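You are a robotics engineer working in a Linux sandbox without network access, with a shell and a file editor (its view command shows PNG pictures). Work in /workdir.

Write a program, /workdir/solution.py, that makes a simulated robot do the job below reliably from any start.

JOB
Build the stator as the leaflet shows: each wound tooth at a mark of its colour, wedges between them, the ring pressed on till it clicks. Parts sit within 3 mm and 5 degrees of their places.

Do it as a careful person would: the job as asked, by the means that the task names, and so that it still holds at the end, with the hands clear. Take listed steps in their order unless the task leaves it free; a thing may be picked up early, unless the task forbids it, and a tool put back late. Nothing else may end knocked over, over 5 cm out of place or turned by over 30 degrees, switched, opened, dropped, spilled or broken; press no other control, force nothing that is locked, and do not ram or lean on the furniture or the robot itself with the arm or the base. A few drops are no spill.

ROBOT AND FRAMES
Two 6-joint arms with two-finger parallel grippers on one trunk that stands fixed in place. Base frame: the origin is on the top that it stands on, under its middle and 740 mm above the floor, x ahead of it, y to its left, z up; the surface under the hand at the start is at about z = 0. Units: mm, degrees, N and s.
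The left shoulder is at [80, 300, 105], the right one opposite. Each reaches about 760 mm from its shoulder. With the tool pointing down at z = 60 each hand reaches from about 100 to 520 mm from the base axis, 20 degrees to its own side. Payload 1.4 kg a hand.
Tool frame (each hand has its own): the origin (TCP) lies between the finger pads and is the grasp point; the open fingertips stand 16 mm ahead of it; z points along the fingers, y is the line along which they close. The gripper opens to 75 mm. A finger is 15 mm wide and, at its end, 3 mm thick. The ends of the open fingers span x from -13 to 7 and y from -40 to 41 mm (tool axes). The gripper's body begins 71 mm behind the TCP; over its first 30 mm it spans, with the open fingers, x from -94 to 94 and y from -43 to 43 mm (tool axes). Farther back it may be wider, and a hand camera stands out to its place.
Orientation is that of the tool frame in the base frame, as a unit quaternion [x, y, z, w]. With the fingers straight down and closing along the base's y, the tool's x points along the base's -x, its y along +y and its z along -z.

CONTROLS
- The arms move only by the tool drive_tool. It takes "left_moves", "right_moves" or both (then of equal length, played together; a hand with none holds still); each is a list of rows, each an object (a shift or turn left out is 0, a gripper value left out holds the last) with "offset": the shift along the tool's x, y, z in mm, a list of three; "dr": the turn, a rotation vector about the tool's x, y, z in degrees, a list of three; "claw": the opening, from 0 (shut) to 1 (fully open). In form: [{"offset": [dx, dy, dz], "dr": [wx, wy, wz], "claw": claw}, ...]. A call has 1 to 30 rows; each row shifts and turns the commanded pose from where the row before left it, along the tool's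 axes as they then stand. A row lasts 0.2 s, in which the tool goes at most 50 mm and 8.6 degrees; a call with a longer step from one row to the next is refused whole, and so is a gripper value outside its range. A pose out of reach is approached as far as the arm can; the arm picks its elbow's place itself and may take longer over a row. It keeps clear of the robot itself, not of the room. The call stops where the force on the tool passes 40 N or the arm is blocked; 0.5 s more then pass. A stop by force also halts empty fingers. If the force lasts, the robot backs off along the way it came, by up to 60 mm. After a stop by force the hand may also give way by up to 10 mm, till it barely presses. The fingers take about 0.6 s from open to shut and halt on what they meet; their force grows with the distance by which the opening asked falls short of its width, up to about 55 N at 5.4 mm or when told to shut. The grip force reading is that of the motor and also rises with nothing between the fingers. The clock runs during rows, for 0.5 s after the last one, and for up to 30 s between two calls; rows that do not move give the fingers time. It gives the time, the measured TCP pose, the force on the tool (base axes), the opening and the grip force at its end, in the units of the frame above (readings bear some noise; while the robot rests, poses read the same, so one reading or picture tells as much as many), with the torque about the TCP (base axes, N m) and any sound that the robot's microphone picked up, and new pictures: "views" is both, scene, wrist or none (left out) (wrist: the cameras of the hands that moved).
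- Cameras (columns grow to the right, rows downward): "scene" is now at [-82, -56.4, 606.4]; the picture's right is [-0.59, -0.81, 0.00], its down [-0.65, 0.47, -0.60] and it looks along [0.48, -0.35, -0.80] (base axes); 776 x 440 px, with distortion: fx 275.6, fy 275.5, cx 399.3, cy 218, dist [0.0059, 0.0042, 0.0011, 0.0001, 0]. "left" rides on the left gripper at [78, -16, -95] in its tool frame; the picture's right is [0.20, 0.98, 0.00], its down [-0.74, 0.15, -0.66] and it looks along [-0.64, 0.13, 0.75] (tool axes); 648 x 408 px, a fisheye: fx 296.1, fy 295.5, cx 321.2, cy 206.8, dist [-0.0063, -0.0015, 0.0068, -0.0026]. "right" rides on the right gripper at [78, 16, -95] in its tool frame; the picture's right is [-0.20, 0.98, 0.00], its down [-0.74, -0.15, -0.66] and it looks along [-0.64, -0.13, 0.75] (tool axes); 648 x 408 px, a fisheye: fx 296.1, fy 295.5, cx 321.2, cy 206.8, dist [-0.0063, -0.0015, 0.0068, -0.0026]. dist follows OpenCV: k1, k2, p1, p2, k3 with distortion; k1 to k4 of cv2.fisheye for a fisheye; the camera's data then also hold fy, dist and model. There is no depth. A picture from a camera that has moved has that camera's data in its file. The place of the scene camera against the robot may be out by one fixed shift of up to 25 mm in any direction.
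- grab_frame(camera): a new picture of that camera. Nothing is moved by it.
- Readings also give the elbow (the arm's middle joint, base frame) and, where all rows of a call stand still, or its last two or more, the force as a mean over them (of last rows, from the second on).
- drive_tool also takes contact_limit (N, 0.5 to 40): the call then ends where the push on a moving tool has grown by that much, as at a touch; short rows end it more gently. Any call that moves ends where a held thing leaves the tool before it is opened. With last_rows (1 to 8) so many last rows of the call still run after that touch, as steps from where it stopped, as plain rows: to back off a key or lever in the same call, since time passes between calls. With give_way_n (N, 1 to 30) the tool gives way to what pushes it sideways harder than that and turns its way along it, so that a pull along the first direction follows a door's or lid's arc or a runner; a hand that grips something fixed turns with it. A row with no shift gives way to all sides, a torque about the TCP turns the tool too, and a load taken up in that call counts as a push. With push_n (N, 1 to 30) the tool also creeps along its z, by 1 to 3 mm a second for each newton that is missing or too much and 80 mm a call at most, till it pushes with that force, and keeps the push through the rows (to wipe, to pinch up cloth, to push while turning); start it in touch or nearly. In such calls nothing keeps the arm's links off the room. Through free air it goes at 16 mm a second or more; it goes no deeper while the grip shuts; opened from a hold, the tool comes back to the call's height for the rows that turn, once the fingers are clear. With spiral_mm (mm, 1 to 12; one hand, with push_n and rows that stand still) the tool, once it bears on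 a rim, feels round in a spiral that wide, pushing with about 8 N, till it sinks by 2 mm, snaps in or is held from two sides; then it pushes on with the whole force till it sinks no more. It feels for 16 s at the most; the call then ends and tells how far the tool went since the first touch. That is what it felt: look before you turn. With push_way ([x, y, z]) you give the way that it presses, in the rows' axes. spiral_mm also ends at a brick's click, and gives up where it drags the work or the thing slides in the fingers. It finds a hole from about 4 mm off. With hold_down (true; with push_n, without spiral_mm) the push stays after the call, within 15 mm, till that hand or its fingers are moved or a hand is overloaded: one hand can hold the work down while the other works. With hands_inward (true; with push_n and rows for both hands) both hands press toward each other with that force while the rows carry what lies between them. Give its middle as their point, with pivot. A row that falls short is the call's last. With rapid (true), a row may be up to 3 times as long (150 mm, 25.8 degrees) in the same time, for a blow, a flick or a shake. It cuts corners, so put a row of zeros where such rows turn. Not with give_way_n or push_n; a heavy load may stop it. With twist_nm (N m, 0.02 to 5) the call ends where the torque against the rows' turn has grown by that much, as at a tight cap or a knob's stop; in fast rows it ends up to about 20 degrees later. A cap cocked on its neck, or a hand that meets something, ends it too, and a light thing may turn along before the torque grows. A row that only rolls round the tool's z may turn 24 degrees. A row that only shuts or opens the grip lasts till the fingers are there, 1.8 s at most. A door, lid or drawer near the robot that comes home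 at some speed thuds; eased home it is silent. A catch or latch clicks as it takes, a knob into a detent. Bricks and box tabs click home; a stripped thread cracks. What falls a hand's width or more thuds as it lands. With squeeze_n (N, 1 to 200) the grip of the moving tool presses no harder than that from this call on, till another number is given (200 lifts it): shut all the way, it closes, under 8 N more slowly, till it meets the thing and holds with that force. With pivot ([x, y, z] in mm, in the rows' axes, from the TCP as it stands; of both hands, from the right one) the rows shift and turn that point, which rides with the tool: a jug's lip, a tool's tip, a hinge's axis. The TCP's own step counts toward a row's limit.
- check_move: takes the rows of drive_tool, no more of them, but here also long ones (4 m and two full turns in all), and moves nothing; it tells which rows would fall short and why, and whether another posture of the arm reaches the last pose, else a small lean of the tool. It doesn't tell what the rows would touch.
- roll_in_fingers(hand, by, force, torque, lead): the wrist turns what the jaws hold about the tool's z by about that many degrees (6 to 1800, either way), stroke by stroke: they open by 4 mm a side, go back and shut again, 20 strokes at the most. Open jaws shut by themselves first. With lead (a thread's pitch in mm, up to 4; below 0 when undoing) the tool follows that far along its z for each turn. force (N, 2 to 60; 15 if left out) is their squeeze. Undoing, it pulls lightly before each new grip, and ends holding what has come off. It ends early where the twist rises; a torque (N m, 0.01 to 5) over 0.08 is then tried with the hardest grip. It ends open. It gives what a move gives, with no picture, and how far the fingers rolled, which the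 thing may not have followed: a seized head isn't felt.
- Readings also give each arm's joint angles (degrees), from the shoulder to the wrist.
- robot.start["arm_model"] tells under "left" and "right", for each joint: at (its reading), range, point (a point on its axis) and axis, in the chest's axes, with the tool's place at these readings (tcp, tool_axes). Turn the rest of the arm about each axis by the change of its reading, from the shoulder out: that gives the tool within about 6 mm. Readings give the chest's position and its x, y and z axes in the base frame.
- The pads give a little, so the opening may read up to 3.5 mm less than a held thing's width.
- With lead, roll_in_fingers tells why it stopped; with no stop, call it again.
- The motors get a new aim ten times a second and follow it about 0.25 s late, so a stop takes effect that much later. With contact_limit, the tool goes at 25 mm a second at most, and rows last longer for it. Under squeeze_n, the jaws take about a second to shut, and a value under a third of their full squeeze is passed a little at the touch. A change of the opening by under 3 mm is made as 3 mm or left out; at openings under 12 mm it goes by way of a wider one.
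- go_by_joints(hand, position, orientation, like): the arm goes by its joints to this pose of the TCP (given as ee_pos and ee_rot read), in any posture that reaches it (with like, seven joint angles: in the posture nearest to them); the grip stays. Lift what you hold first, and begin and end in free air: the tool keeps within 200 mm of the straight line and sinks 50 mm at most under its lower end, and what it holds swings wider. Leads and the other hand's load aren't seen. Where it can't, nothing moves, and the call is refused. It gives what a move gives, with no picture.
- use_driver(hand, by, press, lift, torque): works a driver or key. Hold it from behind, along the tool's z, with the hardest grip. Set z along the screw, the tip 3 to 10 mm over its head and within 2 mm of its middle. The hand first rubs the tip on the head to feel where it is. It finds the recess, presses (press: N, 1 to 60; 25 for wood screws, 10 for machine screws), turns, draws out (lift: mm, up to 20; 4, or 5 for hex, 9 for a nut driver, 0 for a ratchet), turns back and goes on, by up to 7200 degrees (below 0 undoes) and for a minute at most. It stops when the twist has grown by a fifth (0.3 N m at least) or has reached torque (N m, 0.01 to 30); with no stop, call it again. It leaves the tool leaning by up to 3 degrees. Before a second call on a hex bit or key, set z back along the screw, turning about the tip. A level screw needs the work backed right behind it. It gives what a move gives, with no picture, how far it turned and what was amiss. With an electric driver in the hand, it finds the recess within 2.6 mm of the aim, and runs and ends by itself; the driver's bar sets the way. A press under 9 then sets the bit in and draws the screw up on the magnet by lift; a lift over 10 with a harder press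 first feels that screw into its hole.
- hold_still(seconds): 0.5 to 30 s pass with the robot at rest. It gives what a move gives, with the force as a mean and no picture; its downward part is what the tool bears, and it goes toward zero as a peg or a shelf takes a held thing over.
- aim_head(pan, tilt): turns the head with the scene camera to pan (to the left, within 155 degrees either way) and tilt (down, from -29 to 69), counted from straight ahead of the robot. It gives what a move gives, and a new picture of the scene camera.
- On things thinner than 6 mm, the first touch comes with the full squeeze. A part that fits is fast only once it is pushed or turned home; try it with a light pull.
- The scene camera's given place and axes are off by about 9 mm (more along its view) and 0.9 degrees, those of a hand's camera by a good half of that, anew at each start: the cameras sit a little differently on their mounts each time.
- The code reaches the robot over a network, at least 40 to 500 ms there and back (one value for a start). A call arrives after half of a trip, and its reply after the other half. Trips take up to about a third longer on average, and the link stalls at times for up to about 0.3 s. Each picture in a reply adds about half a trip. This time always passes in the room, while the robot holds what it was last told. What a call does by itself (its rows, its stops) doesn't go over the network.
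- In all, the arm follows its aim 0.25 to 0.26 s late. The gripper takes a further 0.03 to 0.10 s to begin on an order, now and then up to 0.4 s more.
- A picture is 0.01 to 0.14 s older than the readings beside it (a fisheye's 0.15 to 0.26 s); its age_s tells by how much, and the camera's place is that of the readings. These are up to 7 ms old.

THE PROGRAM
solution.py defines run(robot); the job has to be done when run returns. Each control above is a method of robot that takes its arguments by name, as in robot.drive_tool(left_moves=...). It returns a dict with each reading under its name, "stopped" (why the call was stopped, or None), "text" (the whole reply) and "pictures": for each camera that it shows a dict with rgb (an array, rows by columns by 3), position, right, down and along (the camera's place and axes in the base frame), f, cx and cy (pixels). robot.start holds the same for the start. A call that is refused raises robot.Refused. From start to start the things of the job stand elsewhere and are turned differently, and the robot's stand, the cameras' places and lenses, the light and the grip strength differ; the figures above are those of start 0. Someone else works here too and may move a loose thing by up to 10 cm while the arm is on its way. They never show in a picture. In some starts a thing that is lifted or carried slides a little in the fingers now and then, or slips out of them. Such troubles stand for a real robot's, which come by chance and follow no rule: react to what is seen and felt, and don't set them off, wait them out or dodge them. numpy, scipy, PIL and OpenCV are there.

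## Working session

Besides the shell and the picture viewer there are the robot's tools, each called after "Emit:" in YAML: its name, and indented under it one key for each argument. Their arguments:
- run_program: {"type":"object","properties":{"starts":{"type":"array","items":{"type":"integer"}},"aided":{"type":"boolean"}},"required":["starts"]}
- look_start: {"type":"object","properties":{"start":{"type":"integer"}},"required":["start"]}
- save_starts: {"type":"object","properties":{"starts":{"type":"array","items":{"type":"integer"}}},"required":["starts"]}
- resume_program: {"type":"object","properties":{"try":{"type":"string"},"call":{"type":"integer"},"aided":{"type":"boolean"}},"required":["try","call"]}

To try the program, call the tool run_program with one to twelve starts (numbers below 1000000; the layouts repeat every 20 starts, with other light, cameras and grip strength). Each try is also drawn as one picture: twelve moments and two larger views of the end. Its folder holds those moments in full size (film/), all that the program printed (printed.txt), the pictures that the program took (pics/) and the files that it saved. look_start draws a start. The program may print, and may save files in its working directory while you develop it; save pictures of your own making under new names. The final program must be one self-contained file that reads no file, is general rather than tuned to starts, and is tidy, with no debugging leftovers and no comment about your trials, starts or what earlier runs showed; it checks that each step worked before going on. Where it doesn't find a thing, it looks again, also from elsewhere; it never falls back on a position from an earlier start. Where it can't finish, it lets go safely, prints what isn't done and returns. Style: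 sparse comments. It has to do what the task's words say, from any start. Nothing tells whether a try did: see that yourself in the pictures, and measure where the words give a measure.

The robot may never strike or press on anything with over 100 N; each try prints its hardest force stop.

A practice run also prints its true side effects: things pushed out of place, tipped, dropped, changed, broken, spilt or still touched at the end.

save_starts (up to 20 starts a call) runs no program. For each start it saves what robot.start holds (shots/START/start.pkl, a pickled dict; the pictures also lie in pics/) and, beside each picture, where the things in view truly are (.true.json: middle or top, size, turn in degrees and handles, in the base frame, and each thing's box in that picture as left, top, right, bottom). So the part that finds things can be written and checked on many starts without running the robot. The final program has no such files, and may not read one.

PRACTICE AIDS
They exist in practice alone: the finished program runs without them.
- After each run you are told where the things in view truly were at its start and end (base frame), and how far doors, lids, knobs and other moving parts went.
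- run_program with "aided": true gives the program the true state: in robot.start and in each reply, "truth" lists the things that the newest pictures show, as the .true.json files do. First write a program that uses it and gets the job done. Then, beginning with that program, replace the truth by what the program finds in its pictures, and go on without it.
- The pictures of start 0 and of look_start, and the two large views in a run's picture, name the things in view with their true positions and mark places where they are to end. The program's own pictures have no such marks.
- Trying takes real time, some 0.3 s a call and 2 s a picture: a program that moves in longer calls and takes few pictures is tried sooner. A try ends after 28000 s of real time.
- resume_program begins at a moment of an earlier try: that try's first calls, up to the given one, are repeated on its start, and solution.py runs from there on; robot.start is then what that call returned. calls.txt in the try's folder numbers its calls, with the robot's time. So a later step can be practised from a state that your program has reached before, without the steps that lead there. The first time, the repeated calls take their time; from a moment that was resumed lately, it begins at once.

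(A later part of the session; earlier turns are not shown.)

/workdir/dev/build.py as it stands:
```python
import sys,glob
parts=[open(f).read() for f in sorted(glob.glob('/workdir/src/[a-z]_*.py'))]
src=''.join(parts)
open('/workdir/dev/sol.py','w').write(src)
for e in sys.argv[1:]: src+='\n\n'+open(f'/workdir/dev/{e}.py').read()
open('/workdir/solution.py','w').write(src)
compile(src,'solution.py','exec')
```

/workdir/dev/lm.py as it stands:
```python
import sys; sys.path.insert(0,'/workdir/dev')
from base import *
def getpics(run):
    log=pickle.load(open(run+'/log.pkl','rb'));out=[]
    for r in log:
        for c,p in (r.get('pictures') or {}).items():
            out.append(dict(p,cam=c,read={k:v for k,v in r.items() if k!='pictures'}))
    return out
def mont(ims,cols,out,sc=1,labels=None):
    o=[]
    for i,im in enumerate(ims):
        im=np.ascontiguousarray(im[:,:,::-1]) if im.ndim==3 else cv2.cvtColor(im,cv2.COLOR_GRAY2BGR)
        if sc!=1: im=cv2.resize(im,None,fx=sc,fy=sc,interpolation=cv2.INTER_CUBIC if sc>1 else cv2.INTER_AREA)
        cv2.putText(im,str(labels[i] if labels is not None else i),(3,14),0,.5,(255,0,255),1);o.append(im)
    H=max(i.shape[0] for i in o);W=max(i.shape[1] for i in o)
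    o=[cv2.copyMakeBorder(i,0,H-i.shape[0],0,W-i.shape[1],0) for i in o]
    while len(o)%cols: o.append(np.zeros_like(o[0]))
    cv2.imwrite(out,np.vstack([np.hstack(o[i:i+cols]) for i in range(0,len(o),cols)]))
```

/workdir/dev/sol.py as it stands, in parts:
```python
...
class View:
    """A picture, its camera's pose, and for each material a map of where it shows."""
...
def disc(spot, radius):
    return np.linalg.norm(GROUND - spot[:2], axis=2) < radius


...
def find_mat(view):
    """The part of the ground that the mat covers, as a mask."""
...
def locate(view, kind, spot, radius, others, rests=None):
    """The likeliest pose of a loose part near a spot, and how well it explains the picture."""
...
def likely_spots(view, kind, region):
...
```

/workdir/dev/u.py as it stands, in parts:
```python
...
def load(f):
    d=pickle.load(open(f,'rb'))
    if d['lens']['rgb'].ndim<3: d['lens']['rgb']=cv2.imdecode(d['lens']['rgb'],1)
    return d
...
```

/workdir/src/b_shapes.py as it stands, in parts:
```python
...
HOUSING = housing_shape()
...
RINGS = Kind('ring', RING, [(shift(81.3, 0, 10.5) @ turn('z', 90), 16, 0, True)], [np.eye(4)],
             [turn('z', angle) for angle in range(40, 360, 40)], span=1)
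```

```bash
cd /workdir; cat dev/dbg.py; cat dev/res.py; cat dev/ed.py; cat dev/lg.sh dev/lv.sh; ls dev runs | head -150
```

```text
import pickle as _pk, time as _tm, traceback as _tb
np.set_printoptions(precision=1,suppress=True,linewidth=200)
_LOG=[None]
def log(o):
    if _LOG[0] is None: _LOG[0]=open('log.txt','w')
    _LOG[0].write(o+'\n');_LOG[0].flush()
class Tap:
    def __init__(s,robot):
        s._r=robot;s.start=robot.start;s.n=0;s.truth=robot.start.get('truth');s.Refused=robot.Refused;s.t=0
    def __getattr__(s,name):
        f=getattr(s._r,name)
        def g(**k):
            s.n+=1;r=f(**k);s.t=r.get('time_s',s.t)
            if r.get('pictures') and 'truth' in r: s.truth=r['truth']
            extra=[l for l in r['text'].split('\n') if not l.startswith(('left_','right_','time_s','chest','head pan','left joints','right joints','truth','stops so far')) and l.strip()]
            if extra and name in('drive_tool','hold_still'): log('   #%d %s'%(s.n,' | '.join(extra)[:300]))
            return r
        return g
_K=[0]
def keep(name,view,**data):
    lens={k:v for k,v in view.lens.items()};lens['rgb']=cv2.imencode('.png',lens['rgb'])[1]
    _pk.dump(dict(lens=lens,camera=view.camera,truth=ROB[0].truth,**data),open('v%03d_%s.pkl'%(_K[0],name),'wb'))
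def paint(view,bodies,others=(),sc=2):
    im=cv2.resize((255*(view.rgb/255.)**.75).astype(np.uint8),None,fx=sc,fy=sc,interpolation=cv2.INTER_CUBIC)
    for k,(sh,M) in enumerate(bodies):
        P,uv,n,w=view.edges(sh,M,list(others)+[b for j,b in enumerate(bodies) if j!=k],2)
        if not len(P): continue
        u=view.pixels(apply(M,P));e=((u-uv)*n).sum(1)
        for a,ww,ee in zip(u,w,e): cv2.circle(im,tuple(np.round((a+.5)*sc-.5).astype(int)),1,(0,255,255) if ww>.3 and abs(ee)<1 else (255,0,255),-1)
    return im
def snap(name,view,bodies,others=()):
    _K[0]+=1;cv2.imwrite('s%03d_%s.jpg'%(_K[0],name),paint(view,bodies,others)[:,:,::-1],[1,85])
def near(robot,M,word=''):
    L=[t for t in robot.truth or [] if word in t['name']]
    if not L: return None
    t=min(L,key=lambda t:np.linalg.norm(np.array(t['centre'][:2])-M[:2,3]));return t
def truer(rb,t):
    te=np.array([x['centre'][:2] for x in rb.truth if 'tooth' in x['name'] and abs(x['centre'][2]-42)<2])
    return np.linalg.norm(te.mean(0)-t['centre'][:2])-57.4 if len(te)==9 and 'wedge' in t['name'] else np.nan
ROB=[None];T0=_tm.time()
def f1(v): return '['+' '.join('%.1f'%x for x in np.ravel(v))+']'
def judge(job):
    T=ROB[0].truth or []
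    te=[t for t in T if 'tooth' in t['name'] and np.linalg.norm(np.array(t['centre'][:2])-job.housing[:2,3])<80]
    if len(te)<9: return 'teeth in %d'%len(te)
    P=np.array([t['centre'] for t in te]);c=P[:,:2].mean(0);an=np.arctan2(*(P[:,:2]-c).T[::-1]);y0=np.degrees(np.angle(np.exp(9j*an).mean()))/9
    o=''
    for word,off,r0,z0 in(('tooth',0,58.8,42),('wedge',20,57.4,47)):
        E=[]
        for t in T:
            if word not in t['name']: continue
            d=np.array(t['centre'][:2])-c;a=bearing(d);n=round((a-y0-off)/40)*40+y0+off
            e=apply(turn('z',-n),[*d,t['centre'][2]])-[r0,0,z0];E.append([*e,(t['yaw']-n+180)%360-180,t['tilt'] if np.isscalar(t['tilt']) else 0])
        E=np.array(E);o+=' %s min %s max %s'%(word,f1(E.min(0)),f1(E.max(0)))
    return o
def note(tag,*a):
    rb=ROB[0];o=''
    if rb is None: return
    if tag=='inspect':
        view,part,worth,M=a;o='%.2f'%worth
        if M is not None:
            o+=' %s yaw %.0f tilt %.0f moved %.0f'%(f1(M[:3,3]),bearing(M[:,0]),tilt(M),apart(M,part.pose));snap(tag,view,[(part.kind.shape,M)])
        else: snap(tag,view,[])
    elif tag=='rack':
        view,part,fit,fits,shape,job=a;o='%.2f %s both %s votes %.2f'%(fit.score,f1(to_vector(job.rack)[[0,1,5]]),' '.join('%.2f/%d'%(f.score,f.count) for f in fits),job.votes);snap(tag,view,[(shape,job.rack)])
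    elif tag=='plan':
        part,pick,goal,job=a;o='%s %s %s w%.0f cost %.1f roll %.0f tilt %.0f -> %s'%(part.kind.name,f1(part.middle[:2]),pick.arm.hand,pick.width,pick.cost,pick.arm.solve(pick.tool)[5],tilt(pick.tool@DOWN),'seat %.0f'%bearing(goal.pose[:,0]) if isinstance(goal,Seat) else 'table '+f1(goal[0][:2,3])+' tilt %.0f'%tilt(goal[0]))
    elif tag=='grip':
        arm,pick=a;o='w %.1f off %s'%(arm.width,f1(to_vector(inv(pick.tool)@arm.pose)[:3]))
    elif tag=='held':
        view,arm,held,job=a;d=to_vector(inv(arm.pose@arm.hold)@held.pose);job._h='%.2f dhold %s'%(held.score,f1(d))
        if held.score<.5 or np.abs(d).max()>6:
            snap(tag,view,[(arm.held.kind.shape,held.pose)]);keep(tag,view,held=held.pose,housing=job.housing,tool=arm.pose,hold=arm.hold,width=arm.width,kind=arm.held.kind.name,filled=[[s.filled for s in st] for st in job.steps]);o=job._h
        else: return
    elif tag=='sight':
        view,arm,housing,job=a;o='%s H %.2f dH %s'%(job._h,housing.score,f1(to_vector(inv(job.housing)@housing.pose)[:3]));snap(tag,view,[(arm.held.kind.shape,arm.pose@arm.hold),(HOUSING,housing.pose)],job.stator(housing.pose))
    elif tag=='down':
        E,=a;arm,seat=E.arm,E.seat;e=inv(E.housing@seat.pose)@arm.pose@arm.hold;d=seat.kind.mouth-apply(seat.pose@e,seat.kind.nose)[2]
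        o='depth %.1f of %.1f nose %s rot %s F %s'%(d,seat.kind.mouth-E.deepest(),f1((apply(e,seat.kind.nose)-seat.kind.nose)[:2]),f1(to_vector(e)[3:]),f1(arm.reply[arm.hand+'_ft_force']))
        if getattr(E,'_o',0)==o: return
        E._o=o
    elif tag=='confirm':
        view,H,fits,b,seat,job=a;o='%.2f %s at %s'%(H.score,' '.join('%.0f'%(100*f.score) for f in fits),f1(to_vector(inv(H.pose@seat.pose)@b.pose)));snap(tag,view,[(seat.kind.shape,b.pose),(HOUSING,H.pose)],job.stator(H.pose,seat));keep(tag,view,housing=H.pose,seat=seat.pose,filled=[[s.filled for s in st] for st in job.steps])
        save(job)
        t=near(rb,job.housing@seat.pose,seat.kind.name.split()[0])
        if t and np.linalg.norm(np.array(t['centre'][:2])-(job.housing@seat.pose)[:2,3])<22: o+=' TRUE r %.1f'%truer(rb,t)+' z %s dyaw %.0f tilt %s'%(t['centre'][2],(t['yaw']-bearing((job.housing@seat.pose)[:,0])+180)%360-180,t['tilt'])
    elif tag=='ring':
        view,H,ring,seat,job=a;o='%.2f %.2f at %s dH %s'%(H.score,ring.score,f1(to_vector(inv(H.pose@seat.pose)@ring.pose)),f1(to_vector(inv(job.housing)@H.pose)[:3]));snap(tag,view,[(RING,ring.pose),(HOUSING,H.pose)],job.stator(H.pose,seat));keep(tag,view,housing=H.pose,ring=ring.pose)
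    elif tag in('survey','search'):
        job,view=a;o=' '.join('%s%s%s'%(p.kind.name[:3],f1(p.middle[:2]),'' if tilt(p.pose)<30 else 'L') for p in job.loose if p.pocket is None)+' rack %s'%(job.rack is not None and f1(job.rack[:2,3]))+(' state '+f1(job.frame.state) if tag=='survey' else '')
        snap(tag,view,job.bodies());keep(tag,view,housing=job.housing,filled=[[s.filled for s in st] for st in job.steps],pockets=job.pockets);save(job)
    elif tag=='trouble':
        t,job=a;o=str(t)+' @'+' '.join(f1(x.pose[:3,3]) for x in job.arms if not x.parked)
        for x in job.arms:
            if not x.parked: v=x.look();snap(tag,v,[]);keep(tag,v,housing=job.housing,tool=x.pose,width=x.width,filled=[[s.filled for s in st] for st in job.steps])
    elif tag=='stiff':
        arms,r=a
        for x in arms:
            J=np.array([to_vector(shift(*-x.pose[:3,3])@x.pose_at(x.q+d/100)@inv(x.pose)@shift(*x.pose[:3,3])) for d in np.eye(6)])*100
            tau=-(np.degrees(J[:,:3])@np.array(r[x.hand+'_ft_force'])/1000+J[:,3:]@np.array(r[x.hand+'_ft_torque']))
            o+='\n      lag %s tau %s'%(f1(x.lag),np.array2string(tau,precision=2))
    elif tag=='end':
        job,=a
        if job.frame: rb.grab_frame(camera='scene');o='filled %s clicked %s t %.0f '%([sum(s.filled for s in st) for st in job.steps],job.clicked,rb.t)+judge(job)
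    else: o=' '.join(f1(x) if isinstance(x,(np.ndarray,list)) and len(x) and not isinstance(x[0],str) else '%.2f'%x if isinstance(x,float) else str(x) for x in a)
    log('#%d s%d %.0fs %s %s'%(rb.n,_K[0],_tm.time()-T0,tag,o))
def save(job):
    K=TEETH+[WEDGES,RINGS]
    _pk.dump(dict(state=job.frame.state,cov=job.frame.covariance,rack=job.rack,free=np.packbits(job.free),mat=np.packbits(job.mat),heading=job.heading,votes=job.votes,pockets=job.pockets,
      loose=[(K.index(p.kind),p.pose,p.pocket) for p in job.loose],filled=[[s.filled for s in st] for st in job.steps],
      arms=[(a.mount,a.aloft,a.parked,a.lag) for a in job.arms]),open('state_%d.pkl'%ROB[0].n,'wb'))
def restore(robot,path):
    K=TEETH+[WEDGES,RINGS];d=_pk.load(open(path,'rb'))
    st=dict(robot.start);pics={}
    for h in('left','right'): pics[h]=robot.grab_frame(camera=h)['pictures'][h]
    st['pictures']=pics;robot.start=st
    job=Job(robot);job.frame=Frame(job.arms,np.eye(4));job.frame.state,job.frame.covariance=d['state'],d['cov']
    for k,(a,v) in enumerate(zip(job.arms,d['arms'])): a.mount,a.aloft,a.parked,a.lag=v;a.aloft=a.aloft is True or a.parked;a.offsets=d['state'][6*k:6*k+6]
    job.votes=d.get('votes',0);job.rack,job.pockets=d['rack'],d['pockets'];job.prepared=True
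    job.free=d['free'] if d['free'].ndim==2 else np.unpackbits(d['free'])[:GROUND[...,0].size].reshape(GROUND.shape[:2])>0
    job.mat=np.unpackbits(d['mat'])[:GROUND[...,0].size].reshape(GROUND.shape[:2])>0 if 'mat' in d else job.free;job.heading=d.get('heading',None if job.rack is None else job.rack[:3,0])
    job.loose=[Part(K[k],M,p) for k,M,p in d['loose']]
    for st,f in zip(job.steps,d['filled']):
        for s,x in zip(st,f): s.filled=x
    return job
_run=run
def run(robot):
    ROB[0]=Tap(robot)
    try: _run(ROB[0])
    except Exception: log(_tb.format_exc());print('crash')
def run(robot):
    ROB[0]=Tap(robot);job=restore(ROB[0],open('/workdir/dev/RES').read().strip())
    job.prepare=lambda:None
    global Job
    Job=lambda robot:job
    try: _run(ROB[0])
    except Exception: log(_tb.format_exc());print('crash')
def sub(f,a,b,n=1):
    p='/workdir/src/'+f;s=open(p).read();assert s.count(a)>=1,(f,a[:70]);open(p,'w').write(s.replace(a,b) if n==0 else s.replace(a,b,n))
def dsub(a,b):
    p='/workdir/dev/dbg.py';s=open(p).read();assert a in s,a[:70];open(p,'w').write(s.replace(a,b))
g='g_job.py'
#!/bin/bash
# brief digest of the logs of a run number
for d in /workdir/runs/$1_start*; do echo "== $(basename $d) searches $(grep -ac 's search' $d/log.txt) regrips $(( $(grep -ac 's regrip' $d/log.txt) / 2 )) relays $(grep -aA1 -E 's (grip|plan)' $d/log.txt | grep -aE 's (grip|plan)' | grep -aB1 ' grip ' | grep -ac table) $(grep -a 'press ' $d/log.txt | tail -1 | cut -d' ' -f4,5)"; grep -aE "trouble|end filled|Error|File|pushed|   #" $d/log.txt | grep -av "heard: snap" | sed -E 's/^(#[0-9]+ s[0-9]+) [0-9]+s/\1/' | cut -c1-${2:-190} | head -${3:-12}; done
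#!/bin/bash
# lv.sh DIR FROM TO : log lines by call number
awk -v a=$2 -v b=$3 '{n=$1; sub("#","",n); if (n+0>=a && n+0<=b || $1!~/^#/) print}' /workdir/runs/$1/log.txt | grep -avE "${4:-s (check|ways|settled)}" | sed -E 's/confirm .* at/confirm/; s/^(#[0-9]+ s[0-9]+) [0-9]+s/\1/; s/ state .*//' | cut -c1-${5:-150}
dev:
RES
__pycache__
a.png
b.png
ba.py
base.py
build.py
dbg.py
dry.py
ed.py
fake.py
fitfinger.py
h.pkl
ins.py
kin0.py
layouts.pkl
lg.sh
lm.py
lv.sh
m.py
m0.png
m12.png
m16.png
m4.png
m8.png
mm.py
mo.py
models0.py
mont.py
mount.pkl
plot.py
r1.py
res.py
self.pkl
sol.py
t.pkl
t.py
t1.py
t2.py
t3.py
t4.py
t5.py
t6.py
t7.py
t8.py
t_leaf.py
t_scene.py
t_self.py
t_self2.py
tv.pkl
u.py
vis.py
w1.pkl
w1.py
wr.py
wr2.py
x_drop.py
x_fric.py
x_ins.py
x_near.py
x_pitch.py
x_press.py
x_ring.py
x_self.py
x_servo.py

runs:
002_start1
003_start16
004_start15
005_start16
006_start1
006_start11
006_start13
006_start16
006_start19
006_start4
006_start6
006_start9
007_start9
008_start9
009_start16
010_start16
011_start16
012_start16
013_start16
014_start16
015_start16
016_start16
017_start16
018_start16
019_start16
020_start16
021_start16
022_start16
023_start16
024_start16
025_start16
026_start16
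027_start22
027_start27
027_start29
027_start32
028_start22
028_start27
028_start29
028_start32
029_start26
030_start22
031_start22
032_start40
032_start45
032_start49
032_start50
032_start51
032_start54
033_start40
033_start45
033_start54
034_start51
035_start40
036_start40
037_start61
037_start63
037_start64
037_start69
037_start70
037_start71
038_start63
039_start61
039_start63
040_start64
041_start81
041_start82
041_start83
041_start85
041_start87
041_start89
041_start93
041_start94
042_start82
042_start86
042_start88
042_start92
042_start94
042_start95
042_start96
042_start97
042_start98
```

```bash
cd /workdir && for s in 95 86 99 94; do echo "=== $s"; n=$(grep -an "plan ring\|no ring" runs/042_start$s/log.txt | head -1 | cut -d: -f1); tail -n +$n runs/042_start$s/log.txt | grep -avE "s (check|ways)" | sed -E 's/^(#[0-9]+ s[0-9]+) [0-9]+s/\1/; s/ state .*//' | cut -c1-150 | head -48; done
```

```text
=== 95
#522 s84 plan ring [528.3 -63.2] right w16 cost 0.0 roll -90 tilt 2 -> seat 0
#525 s85 inspect 0.62 [516.3 -74.5 -16.0] yaw -1 tilt 3 moved 16
#525 s85 plan ring [516.7 -74.4] right w16 cost 0.0 roll -90 tilt 3 -> seat 0
#527 s86 inspect 0.49 [518.1 -76.6 -9.3] yaw -0 tilt 2 moved 3
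#527 s86 plan ring [518.3 -76.5] right w16 cost 0.0 roll -89 tilt 2 -> seat 0
#528 s86 settled 0 [0.3 -1.1 0.9] [4.2 0.7 2.1]
#529 s86 settled 0 [-0.4 1.4 13.8] [1.1 -0.2 8.7]
#530 s86 grip w 0.0 off [1.7 5.2 -14.0]
#532 s87 trouble the ring was not gripped @[443.6 -98.3 31.5]
#536 s88 survey rin[536.6 -58.5] rack [203.8 -128.8]
#536 s88 plan ring [536.6 -58.5] right w16 cost 0.0 roll -92 tilt 2 -> seat 0
#538 s89 inspect 0.64 [525.8 -66.5 -9.1] yaw -0 tilt 2 moved 13
#538 s89 plan ring [526.1 -66.4] right w16 cost 0.0 roll -90 tilt 2 -> seat 0
#540 s90 inspect 0.50 [528.0 -73.4 -6.5] yaw 0 tilt 2 moved 7
#540 s90 plan ring [528.2 -73.3] right w16 cost 0.0 roll -88 tilt 2 -> seat 0
#542 s90 settled 1 [-0.2 0.2 0.8] [-4.1 -1.7 0.0]
#544 s90 settled 1 [2.0 1.6 12.7] [2.1 -1.1 13.5]
#545 s90 grip w 0.0 off [2.3 7.6 -12.9]
   #546 stops so far: 1, the hardest at 40 N | stopped in row 1 (right hand): the force on the tool passed its limit at 40 N (the readings are from af
#547 s91 trouble the ring was not gripped @[461.5 -91.7 18.7]
   #548 stops so far: 1, the hardest at 40 N
   #549 stops so far: 1, the hardest at 40 N
#550 s92 survey rin[539.3 -60.6] rack [203.8 -128.8]
   #551 stops so far: 1, the hardest at 40 N
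#552 s93 search rin[539.3 -60.6] rack [203.8 -128.8]
   #553 stops so far: 1, the hardest at 40 N
#554 s94 search rin[539.3 -60.6] rack [203.8 -128.8]
   #555 stops so far: 1, the hardest at 40 N
#556 s95 search rin[539.3 -60.6] rack [203.8 -128.8]
   #557 stops so far: 1, the hardest at 40 N
#558 s96 search rin[539.3 -60.6] rack [203.8 -128.8]
   #559 stops so far: 1, the hardest at 40 N
   #560 stops so far: 1, the hardest at 40 N
#561 s97 search rin[539.3 -60.6] rack [203.8 -128.8]
   #562 stops so far: 1, the hardest at 40 N
#563 s98 search rin[539.3 -60.6] rack [203.8 -128.8]
   #564 stops so far: 1, the hardest at 40 N
   #565 stops so far: 1, the hardest at 40 N
#566 s99 search rin[539.3 -60.6] rack [203.8 -128.8]
   #567 stops so far: 1, the hardest at 40 N
   #568 stops so far: 1, the hardest at 40 N
#569 s100 search rin[539.3 -60.6] rack [203.8 -128.8]
   #570 stops so far: 1, the hardest at 40 N
#571 s101 search rin[539.3 -60.6] rack [203.8 -128.8]
   #572 stops so far: 1, the hardest at 40 N
   #573 stops so far: 1, the hardest at 40 N
#574 s102 search rin[539.3 -60.6] rack [203.8 -128.8]
   #575 stops so far: 1, the hardest at 40 N
=== 86
#580 s92 plan ring [567.3 -268.5] right w16 cost 0.0 roll 58 tilt 2 -> seat 0
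#583 s93 inspect 0.61 [572.8 -262.2 -10.6] yaw -0 tilt 1 moved 8
#583 s93 plan ring [572.9 -262.1] right w16 cost 0.0 roll 59 tilt 1 -> seat 0
#585 s93 settled 1 [-0.4 -0.0 -2.6] [-2.3 -0.7 -0.5]
#586 s93 settled 0 [0.2 0.4 -1.4] [0.8 -0.1 0.7]
#587 s93 grip w 15.8 off [-0.1 0.4 1.8]
#591 s94 held 0.59 dhold [1.5 3.3 10.6 0.4 -1.4 -2.6]
#591 s95 sight 0.59 dhold [1.5 3.3 10.6 0.4 -1.4 -2.6] H 0.86 dH [-0.0 5.5 -0.5]
#592 s95 settled 1 [-0.1 -0.7 -0.4] [0.0 0.3 1.3]
#593 s96 sight 0.61 dhold [0.1 0.2 -0.1 0.1 -0.0 -0.7] H 0.97 dH [-0.0 2.4 -3.5]
#595 s97 sight 0.69 dhold [0.0 0.1 -0.0 0.0 0.0 0.3] H 0.99 dH [-0.6 -0.3 -0.8]
#596 s97 settled 1 [-0.4 0.7 -1.0] [1.4 2.1 -1.3]
#597 s97 down depth 1.5 of 0.5 nose [-0.1 -0.4] rot [-0.1 -0.2 -0.1] F [-1.4 0.4 5.1]
   #598 the right tool went since the first touch: [0.0, -0.4, -0.2]
#598 s97 down depth 0.3 of 0.5 nose [-0.3 -1.4] rot [-0.9 -1.2 -1.1] F [-2.5 -1.5 9.2]
#600 s98 sight 0.61 dhold [0.1 0.0 0.9 0.7 -0.9 0.6] H 0.98 dH [-2.0 1.2 1.6]
#602 s98 settled 2 [-0.8 0.4 1.5] [2.4 2.5 0.9]
#603 s99 sight 0.59 dhold [-0.0 -0.1 -0.0 -0.0 -0.0 -0.3] H 0.91 dH [-1.1 1.8 -0.4]
#605 s100 sight 0.60 dhold [0.0 0.0 -0.1 0.0 0.1 0.1] H 0.99 dH [0.8 1.9 -1.3]
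#606 s100 settled 1 [-0.4 -0.4 -1.9] [-1.9 -0.5 -0.1]
#607 s100 down depth 0.7 of 0.4 nose [0.4 1.7] rot [-0.2 -0.1 0.4] F [-0.1 1.1 5.0]
   #608 the right tool went since the first touch: [0.0, -0.4, -0.1]
#608 s100 down depth -0.1 of 0.4 nose [0.3 0.8] rot [-1.2 -0.8 -0.1] F [-3.2 -1.3 9.0]
#610 s101 sight 0.62 dhold [-0.0 -0.1 0.2 -0.3 -0.0 -1.2] H 0.99 dH [-1.7 0.9 2.5]
#612 s101 settled 2 [-0.8 -0.2 0.4] [-0.9 -0.2 -1.9]
#613 s102 sight 0.61 dhold [0.0 -0.0 -0.1 -0.0 -0.0 -0.2] H 0.94 dH [-1.9 0.3 0.1]
#615 s103 sight 0.61 dhold [-0.0 0.1 -0.0 0.0 0.1 -0.6] H 1.00 dH [0.3 2.1 -1.8]
#616 s103 settled 1 [0.2 -0.2 -2.9] [0.2 2.4 -0.1]
#617 s103 down depth 0.6 of 0.4 nose [0.4 1.6] rot [-0.5 0.2 0.5] F [0.8 1.9 6.4]
   #618 the right tool went since the first touch: [0.2, -0.3, -0.1]
#618 s103 down depth 0.4 of 0.4 nose [0.1 0.8] rot [-0.2 -0.3 0.8] F [-2.0 -0.4 7.6]
#620 s104 sight 0.58 dhold [0.0 -0.1 0.2 -0.2 -0.2 0.4] H 0.95 dH [-1.3 1.2 2.1]
#621 s104 settled 1 [0.4 -0.5 -0.5] [0.8 1.4 -0.6]
#622 s105 sight 0.61 dhold [0.0 -0.0 -0.0 0.0 0.0 0.0] H 0.95 dH [-1.7 -0.3 -0.0]
#624 s106 sight 0.70 dhold [-0.0 0.1 -0.0 -0.0 0.1 0.7] H 0.97 dH [-0.4 2.1 -1.4]
#630 s106 settled 5 [0.3 -0.5 0.5] [0.7 1.4 -0.7]
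#631 s106 down depth -0.2 of 0.4 nose [1.6 -0.2] rot [-0.5 -0.7 0.1] F [0.5 0.5 4.0]
   #632 the right tool went since the first touch: [0.0, -0.4, -0.1]
#632 s106 down depth -0.1 of 0.4 nose [0.8 -1.8] rot [-0.4 -1.0 -0.0] F [-4.4 -1.6 8.2]
#634 s107 trouble the ring does not go in @[299.9 -112.9 93.4]
   #635 right hand out of reach, approached as far as the arm can: row 14 (row 14: the arm would meet the robot's body; short by 17.0 mm and 0.0 degre
   #636 right hand out of reach, approached as far as the arm can: row 9 (row 9: the arm would meet the robot's body; short by 8.0 mm and 0.0 degrees)
#637 s108 trouble the way is blocked @[70.5 16.4 48.6]
#642 s109 survey rin[133.8 79.1] rack [192.1 -231.0]
#642 s109 plan ring [133.8 79.1] right w16 cost 0.0 roll 23 tilt 1 -> seat 0
#644 s110 inspect 0.41 [125.1 75.7 -5.5] yaw -0 tilt 1 moved 9
#645 s110 plan ring [125.1 75.8] right w16 cost 0.0 roll 21 tilt 1 -> seat 0
#646 s110 settled 0 [1.6 1.0 0.6] [0.4 0.7 1.2]
=== 99
#490 s81 plan ring [562.0 -243.5] right w16 cost 0.0 roll 56 tilt 1 -> seat 0
#492 s82 inspect 0.60 [556.9 -245.8 -2.6] yaw -0 tilt 0 moved 6
#492 s82 plan ring [556.9 -245.8] right w16 cost 0.0 roll 56 tilt 0 -> seat 0
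#493 s82 settled 0 [-0.0 0.3 3.1] [-0.3 -0.6 1.2]
#494 s82 settled 0 [-0.3 -0.4 -1.5] [0.5 0.4 1.3]
#495 s82 grip w 15.8 off [1.1 0.5 2.5]
#499 s83 sight 0.68 dhold [1.4 2.9 3.4 -0.2 -0.5 1.1] H 0.88 dH [0.0 3.5 0.1]
#503 s83 settled 4 [-0.6 -0.2 1.4] [0.7 0.9 -0.8]
#504 s84 sight 0.69 dhold [0.1 0.1 -0.0 0.0 -0.1 1.6] H 0.92 dH [-0.6 3.1 -0.3]
#506 s85 sight 0.61 dhold [0.0 0.2 -0.1 0.1 -0.0 1.3] H 1.00 dH [-0.7 2.3 -0.6]
#510 s85 settled 4 [0.4 0.6 2.2] [1.2 2.0 -0.7]
#511 s85 down depth 1.0 of -0.0 nose [0.6 0.2] rot [-0.2 -0.4 0.1] F [0.1 1.5 4.8]
   #512 the right tool went since the first touch: [0.5, 0.0, -0.1]
#512 s85 down depth 0.3 of -0.0 nose [0.7 -1.2] rot [0.1 -1.4 0.3] F [-4.0 -0.3 5.1]
#514 s86 sight 0.58 dhold [0.1 -0.0 0.7 0.0 -0.6 0.4] H 0.99 dH [-0.6 3.5 -0.1]
#515 s86 settled 1 [0.6 -0.6 1.1] [-0.1 -0.4 -2.1]
#516 s87 sight 0.64 dhold [-0.1 -0.2 0.2 -0.1 0.0 0.6] H 0.99 dH [-0.3 3.9 -0.6]
#518 s88 sight 0.60 dhold [0.1 0.1 -0.1 0.2 0.0 0.1] H 0.99 dH [0.4 3.6 -0.1]
#520 s88 settled 2 [0.4 -0.1 -0.7] [0.7 -0.3 0.1]
#521 s88 down depth 1.1 of -0.1 nose [-0.6 -0.7] rot [-0.1 -0.2 -0.1] F [1.0 1.4 2.6]
   #522 the right tool went since the first touch: [0.6, 0.2, -0.2]
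#522 s88 down depth 0.9 of -0.1 nose [-0.1 -1.8] rot [0.3 -1.2 -0.5] F [-1.6 1.1 7.6]
#524 s89 sight 0.60 dhold [-0.1 -0.1 0.5 -0.2 -0.4 0.4] H 0.98 dH [-0.1 4.0 0.2]
#529 s89 settled 5 [-0.7 0.2 2.1] [-0.1 -0.1 -0.8]
#530 s90 sight 0.61 dhold [0.0 -0.1 0.0 -0.0 -0.0 -0.3] H 0.97 dH [-0.2 3.7 -0.6]
#532 s91 sight 0.63 dhold [0.0 0.1 -0.1 0.1 0.0 -0.8] H 0.91 dH [0.3 3.8 0.1]
#535 s91 settled 3 [0.3 0.7 0.8] [1.3 1.6 0.3]
#536 s91 down depth 2.0 of -0.1 nose [-0.1 -1.1] rot [-0.2 -0.1 -0.2] F [-1.5 -0.7 6.1]
   #537 the right tool went since the first touch: [0.4, 0.0, -0.2]
#537 s91 down depth 1.3 of -0.1 nose [-0.1 -2.4] rot [-0.6 -0.8 -1.0] F [-1.4 0.2 7.0]
#539 s92 sight 0.60 dhold [0.0 -0.1 0.2 -0.1 -0.1 0.5] H 0.99 dH [-0.7 2.6 -0.6]
#541 s92 settled 2 [0.3 0.5 0.5] [2.3 1.4 -0.4]
#542 s93 sight 0.64 dhold [-0.1 -0.1 0.1 -0.1 0.0 -0.4] H 0.96 dH [-0.8 3.8 -3.0]
#544 s94 sight 0.60 dhold [0.1 0.1 -0.1 0.1 0.0 -0.2] H 1.00 dH [-0.0 3.1 -0.1]
#548 s94 settled 4 [-0.5 0.3 0.3] [0.8 0.8 -0.7]
#549 s94 down depth 1.7 of -0.1 nose [0.4 -0.4] rot [-0.1 -0.3 0.0] F [0.1 0.1 7.2]
   #550 the right tool went since the first touch: [0.4, 0.0, -0.1]
#550 s94 down depth 2.0 of -0.1 nose [0.4 -1.4] rot [0.2 -0.4 -0.2] F [-2.2 1.9 8.9]
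#552 s95 trouble the ring does not go in @[296.9 -114.3 99.9]
#558 s96 survey rin[248.5 235.5] rack [217.6 -226.1]
#558 s96 plan ring [248.5 235.5] left w16 cost 0.0 roll 94 tilt 0 -> seat 0
#560 s97 inspect 0.57 [248.6 240.9 -3.1] yaw -0 tilt 0 moved 5
#560 s97 plan ring [248.7 240.9] left w16 cost 0.0 roll 93 tilt 0 -> seat 0
#561 s97 settled 0 [-0.8 -0.1 -1.1] [0.1 -0.1 1.5]
#562 s97 settled 0 [1.2 0.9 0.6] [0.1 -0.9 1.4]
#563 s97 grip w 15.5 off [-1.1 -0.1 1.0]
#566 s98 sight 0.64 dhold [-0.9 -1.3 2.0 -0.0 -4.2 1.6] H 0.78 dH [-4.1 0.9 3.5]
#568 s98 settled 2 [0.6 -0.5 -2.8] [1.2 -2.2 -1.0]
=== 94
#582 s103 trouble no ring in sight @[356.1 341.6 301.8]
#584 s104 survey  rack [418.0 -342.9]
#586 s105 search  rack [418.0 -342.9]
#588 s106 search  rack [418.0 -342.9]
#590 s107 search  rack [418.0 -342.9]
#592 s108 search  rack [418.0 -342.9]
#594 s109 search  rack [418.0 -342.9]
#596 s110 search  rack [418.0 -342.9]
#598 s111 search  rack [418.0 -342.9]
#601 s112 search  rack [418.0 -342.9]
#603 s113 search  rack [418.0 -342.9]
#605 s114 search  rack [418.0 -342.9]
#607 s115 search  rack [418.0 -342.9]
#609 s116 search  rack [418.0 -342.9]
#611 s117 search  rack [418.0 -342.9]
#613 s118 search  rack [418.0 -342.9]
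#615 s119 search  rack [418.0 -342.9]
#616 s120 trouble no ring in sight @[253.5 -517.3 300.1]
#618 s121 survey  rack [418.0 -342.9]
#620 s122 search  rack [418.0 -342.9]
#622 s123 search  rack [418.0 -342.9]
#624 s124 search  rack [418.0 -342.9]
#626 s125 search  rack [418.0 -342.9]
#628 s126 search  rack [418.0 -342.9]
#630 s127 search  rack [418.0 -342.9]
#632 s128 search  rack [418.0 -342.9]
#634 s129 search  rack [418.0 -342.9]
#637 s130 search  rack [418.0 -342.9]
#639 s131 search  rack [418.0 -342.9]
#641 s132 search  rack [418.0 -342.9]
#643 s133 search  rack [418.0 -342.9]
#645 s134 search  rack [418.0 -342.9]
#647 s135 search  rack [418.0 -342.9]
#649 s136 search  rack [418.0 -342.9]
#650 s137 trouble no ring in sight @[355.3 336.8 305.7]
#652 s138 survey  rack [418.0 -342.9]
#654 s139 search  rack [418.0 -342.9]
#656 s140 search  rack [418.0 -342.9]
#658 s141 search  rack [418.0 -342.9]
#660 s142 search  rack [418.0 -342.9]
#662 s143 search  rack [418.0 -342.9]
#664 s144 search  rack [418.0 -342.9]
#666 s145 search  rack [418.0 -342.9]
#669 s146 search  rack [418.0 -342.9]
#671 s147 search  rack [418.0 -342.9]
#673 s148 search  rack [418.0 -342.9]
#675 s149 search  rack [418.0 -342.9]
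#677 s150 search  rack [418.0 -342.9]
```

```bash
cd /workdir && cat dev/fake.py dev/u.py dev/mo.py; nproc; free -g | head -2
```

```text
from u import *
class FA(Arm):
    def __init__(s,h): s.hand=h;s.base=BASE[h];s.offsets=np.zeros(6);s.lag=np.zeros(6);s.held=s.hold=None;s.width=40;s.aloft=s.parked=True;s.q=PARKED.copy();s.steepest=87.4;s.span=0
    def possible(s,path): return True
def fakejob(path):
    K=TEETH+[WEDGES,RINGS];d=pickle.load(open(path,'rb'))
    import sol;A=sol.Arm;sol.Arm=lambda r,h:FA(h);job=Job(None);sol.Arm=A
    job.frame=Frame(job.arms,np.eye(4));job.frame.state=d['state']
    for k,a in enumerate(job.arms): a.offsets=d['state'][6*k:6*k+6]
    job.rack,job.pockets,job.heading=d['rack'],d['pockets'],d['heading']
    job.free,job.mat=[np.unpackbits(d[k])[:GROUND[...,0].size].reshape(GROUND.shape[:2])>0 for k in('free','mat')]
    job.loose=[Part(K[k],M,p) for k,M,p in d['loose']]
    for st,f in zip(job.steps,d['filled']):
        for s,x in zip(st,f): s.filled=x
    job.use=lambda arm:arm
    return job
import sys,glob,pickle,json,time,os
sys.path.insert(0,'/workdir/dev')
import sol
sol.note=lambda *a:None
from sol import *
from lm import mont
np.set_printoptions(precision=2,suppress=True,linewidth=200)
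def shot(s): return pickle.load(open(f'/workdir/shots/{s}/start.pkl','rb'))
def last(k=1): return sorted(glob.glob('/workdir/runs/*'))[-k]
def load(f):
    d=pickle.load(open(f,'rb'))
    if d['lens']['rgb'].ndim<3: d['lens']['rgb']=cv2.imdecode(d['lens']['rgb'],1)
    return d
def crop(v,P,r=60,out=600,g=.7):
    u=v.pixels(P);A=np.float32([[2*r/out,0,u[0]-r],[0,2*r/out,u[1]-r]])
    im=cv2.warpAffine(v.rgb,A,(out,out),flags=cv2.INTER_CUBIC+cv2.WARP_INVERSE_MAP)
    return (255*np.clip(im/255,0,1)**g).astype(np.uint8),lambda Q:(v.pixels(Q)-u+r)*out/2/r
import sys,cv2,numpy as np,glob
# mo.py OUT cols file[:x,y,w,h]...
out,cols=sys.argv[1],int(sys.argv[2]);L=[]
for a in sys.argv[3:]:
    f,_,c=a.partition(':');f=sorted(glob.glob(f))[0];im=cv2.imread(f)
    if c: x,y,w,h=map(int,c.split(','));im=im[y:y+h,x:x+w]
    W=1300//cols;im=cv2.resize(im,(W,int(im.shape[0]*W/im.shape[1])),interpolation=cv2.INTER_AREA);cv2.putText(im,f.split('/')[-1][:14],(4,14),0,.5,(255,255,255),1);L.append(im)
h=max(i.shape[0] for i in L);L=[np.pad(i,((0,h-i.shape[0]),(0,0),(0,0))) for i in L];L+=[L[0]*0]*(-len(L)%cols)
cv2.imwrite(out,np.vstack([np.hstack(L[k:k+cols]) for k in range(0,len(L),cols)]))
2
               total        used        free      shared  buff/cache   available
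Mem:               3           0           3           0           0           3
```

```bash
cd /workdir && for d in runs/041_start85 runs/042_start98 runs/042_start88 runs/033_start54 runs/033_start45; do echo "=== $d"; n=$(grep -an "plan ring" $d/log.txt | head -1 | cut -d: -f1); [ -n "$n" ] && tail -n +$n $d/log.txt | grep -avE "s (check|ways|settled|press|stance)" | sed -E 's/^(#[0-9]+ s[0-9]+) [0-9]+s/\1/; s/ state .*//' | cut -c1-130 | head -16; done
cat > dev/t1.py <<'E'
from u import *
for f in sorted(glob.glob('/workdir/runs/04[12]_start*/v*_survey.pkl')):
    d=load(f)
    if not all(all(x) for x in d['filled'][:4]): continue
    v=View(d['lens'],d['camera']);mat=find_mat(v);reg=mat&~disc(d['housing'][:2,3],95)
    o=''
    for sp in itertools.islice(likely_spots(v,RINGS,reg),3):
        w,M=locate(v,RINGS,sp,30,[(HOUSING,d['housing'])])
        if M is not None: o+=' %s w %.2f %s'%(sp,w,M[:3,3].round(0))
    print(f[14:],o)
E
cd dev && python build.py dbg && OMP_NUM_THREADS=1 python t1.py
```

```text
=== runs/041_start85
#502 s86 plan ring [725.8 -272.3] right w16 cost 16.0 roll -109 tilt 31 -> seat 0
#504 s87 inspect 0.61 [714.0 -290.0 -0.7] yaw -1 tilt 0 moved 21
#504 s87 plan ring [714.0 -289.9] right w16 cost 10.7 roll -105 tilt 30 -> seat 0
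#506 s88 inspect 0.57 [717.3 -290.6 2.7] yaw -0 tilt 1 moved 3
#506 s88 plan ring [717.2 -290.6] right w16 cost 11.0 roll -104 tilt 30 -> seat 0
#517 s88 grip w 16.7 off [-0.3 2.1 -1.5]
#520 s89 held 0.51 dhold [-7.8 -2.7 -9.6 1.8 2.2 -0.4]
#520 s90 sight 0.51 dhold [-7.8 -2.7 -9.6 1.8 2.2 -0.4] H 0.84 dH [0.3 4.4 -2.5]
#525 s91 sight 0.52 dhold [-0.1 0.0 0.4 0.1 -0.5 0.6] H 0.87 dH [0.4 4.1 -1.0]
#527 s92 sight 0.56 dhold [0.0 0.0 -0.1 -0.1 0.1 0.3] H 0.87 dH [0.7 4.0 -1.6]
#529 s92 down depth -0.4 of 5.9 nose [1.8 2.3] rot [0.5 -0.1 0.1] F [2.1 -0.7 4.7]
   #530 the right tool went since the first touch: [0.1, -2.3, -8.5] | stopped in row 3 (right hand): it sank and bears again, or 
#530 s92 down depth 6.8 of 5.9 nose [-2.2 2.4] rot [-0.5 0.5 -0.4] F [-3.4 0.2 -2.4]
#536 s93 ring 0.36 0.79 at [-0.5 1.3 0.5 -1.8 -0.2 0.2] dH [2.6 2.3 -1.4]
#542 s94 ring 0.88 0.64 at [0.4 -1.0 0.6 -0.0 -0.6 0.0] dH [0.7 -1.2 -0.6]
   #547 heard: snap
=== runs/042_start98
#462 s81 plan ring [689.1 -143.1] right w16 cost 14.0 roll 47 tilt 31 -> seat 0
#464 s82 inspect 0.60 [689.2 -143.0 1.7] yaw 0 tilt 0 moved 0
#464 s82 plan ring [689.2 -143.0] right w16 cost 13.8 roll 48 tilt 32 -> seat 0
#472 s82 grip w 14.7 off [-3.1 -0.8 -1.8]
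#476 s83 sight 0.51 dhold [0.5 -0.7 -1.0 -0.6 2.4 -1.3] H 0.81 dH [4.2 0.8 1.2]
#479 s84 held 0.48 dhold [0.1 0.2 0.1 0.0 -0.1 0.5]
#479 s85 sight 0.48 dhold [0.1 0.2 0.1 0.0 -0.1 0.5] H 0.92 dH [2.6 0.4 0.9]
#481 s86 sight 0.56 dhold [-0.2 0.1 0.1 0.0 0.1 -1.1] H 0.93 dH [1.5 0.6 0.9]
#483 s86 down depth 2.8 of 1.9 nose [2.2 -0.1] rot [-0.2 -0.4 0.0] F [-0.6 -0.6 -0.2]
#489 s87 ring 0.05 0.99 at [4.6 0.7 -3.3 -0.0 0.8 -0.0] dH [0.6 3.4 0.6]
#493 s88 ring 0.95 0.70 at [1.1 -0.6 0.3 0.2 -0.3 -0.0] dH [0.7 -0.1 -0.6]
   #499 heard: snap
#505 s88 end filled [3, 3, 3, 9, 1] clicked True t 700  tooth min [-0.7 -0.9 0.0 -2.0 0.0] max [0.6 0.7 0.0 -0.0 0.0] wedge min [-
=== runs/042_start88
#504 s81 plan ring [566.6 10.8] left w16 cost 1.7 roll 93 tilt 0 -> seat 0
#506 s82 inspect 0.59 [566.6 18.0 0.9] yaw 1 tilt 1 moved 7
#506 s82 plan ring [566.6 18.1] left w16 cost 1.0 roll 93 tilt 1 -> seat 0
#513 s82 grip w 15.9 off [1.9 0.5 1.5]
#517 s83 sight 0.66 dhold [3.8 -0.8 2.9 -0.1 -0.3 0.6] H 0.92 dH [2.4 0.2 -1.3]
#521 s84 sight 0.53 dhold [0.3 -0.1 -0.4 -0.2 -0.1 0.3] H 0.95 dH [0.9 0.7 -1.7]
#523 s85 sight 0.60 dhold [0.0 -0.0 -0.0 -0.0 -0.1 0.1] H 0.99 dH [1.4 1.0 -2.1]
#525 s85 down depth 1.8 of 0.4 nose [-0.3 -1.0] rot [-0.1 0.0 -0.1] F [1.4 -0.1 4.0]
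   #526 the left tool went since the first touch: [0.3, -0.1, 0.0]
#526 s85 down depth 2.3 of 0.4 nose [-0.1 -1.2] rot [0.1 1.3 0.3] F [0.3 1.7 8.5]
#532 s86 ring 1.00 0.86 at [0.2 -0.1 -0.5 -0.2 0.1 0.0] dH [0.2 -0.3 -1.3]
#537 s87 ring 0.81 0.69 at [1.2 -0.4 -0.3 0.3 -0.0 -0.0] dH [-5.4 -2.5 -3.2]
   #546 heard: snap
#554 s87 end filled [3, 3, 3, 9, 1] clicked True t 732  tooth min [-1.3 -0.5 0.0 0.2 0.0] max [0.7 0.6 0.0 1.2 0.0] wedge min [-1.
=== runs/033_start54
=== runs/033_start45
041_start93/v097_survey.pkl  [ 459. -205.] w 0.39 [ 460. -206.   -3.]
042_start86/v109_survey.pkl  [135.  80.] w 0.66 [134.  79.   2.]
042_start94/v087_survey.pkl  [ 732. -253.] w 0.16 [ 733. -254.   -2.]
042_start94/v104_survey.pkl  [ 732. -253.] w 0.15 [ 734. -254.   -2.]
042_start94/v121_survey.pkl  [ 732. -253.] w 0.16 [ 734. -254.   -2.]
042_start94/v138_survey.pkl  [ 732. -253.] w 0.15 [ 734. -254.   -2.]
042_start94/v155_survey.pkl  [ 732. -253.] w 0.16 [ 734. -254.   -2.]
042_start94/v172_survey.pkl  [ 732. -253.] w 0.16 [ 734. -254.   -2.]
042_start94/v189_survey.pkl  [ 732. -253.] w 0.15 [ 733. -254.   -2.]
042_start94/v206_survey.pkl  [ 732. -253.] w 0.16 [ 733. -254.   -2.]
042_start95/v088_survey.pkl  [534. -58.] w 0.37 [536. -58.  -4.]
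042_start95/v092_survey.pkl  [537. -61.] w 0.38 [539. -60.  -4.]
042_start95/v112_survey.pkl  [549. -55.] w 0.36 [551. -55.  -3.]
042_start95/v144_survey.pkl  [387. -25.] w 0.44 [389. -27.  -2.]
042_start99/v096_survey.pkl  [249. 236.] w 0.55 [248. 235.  -1.]
```

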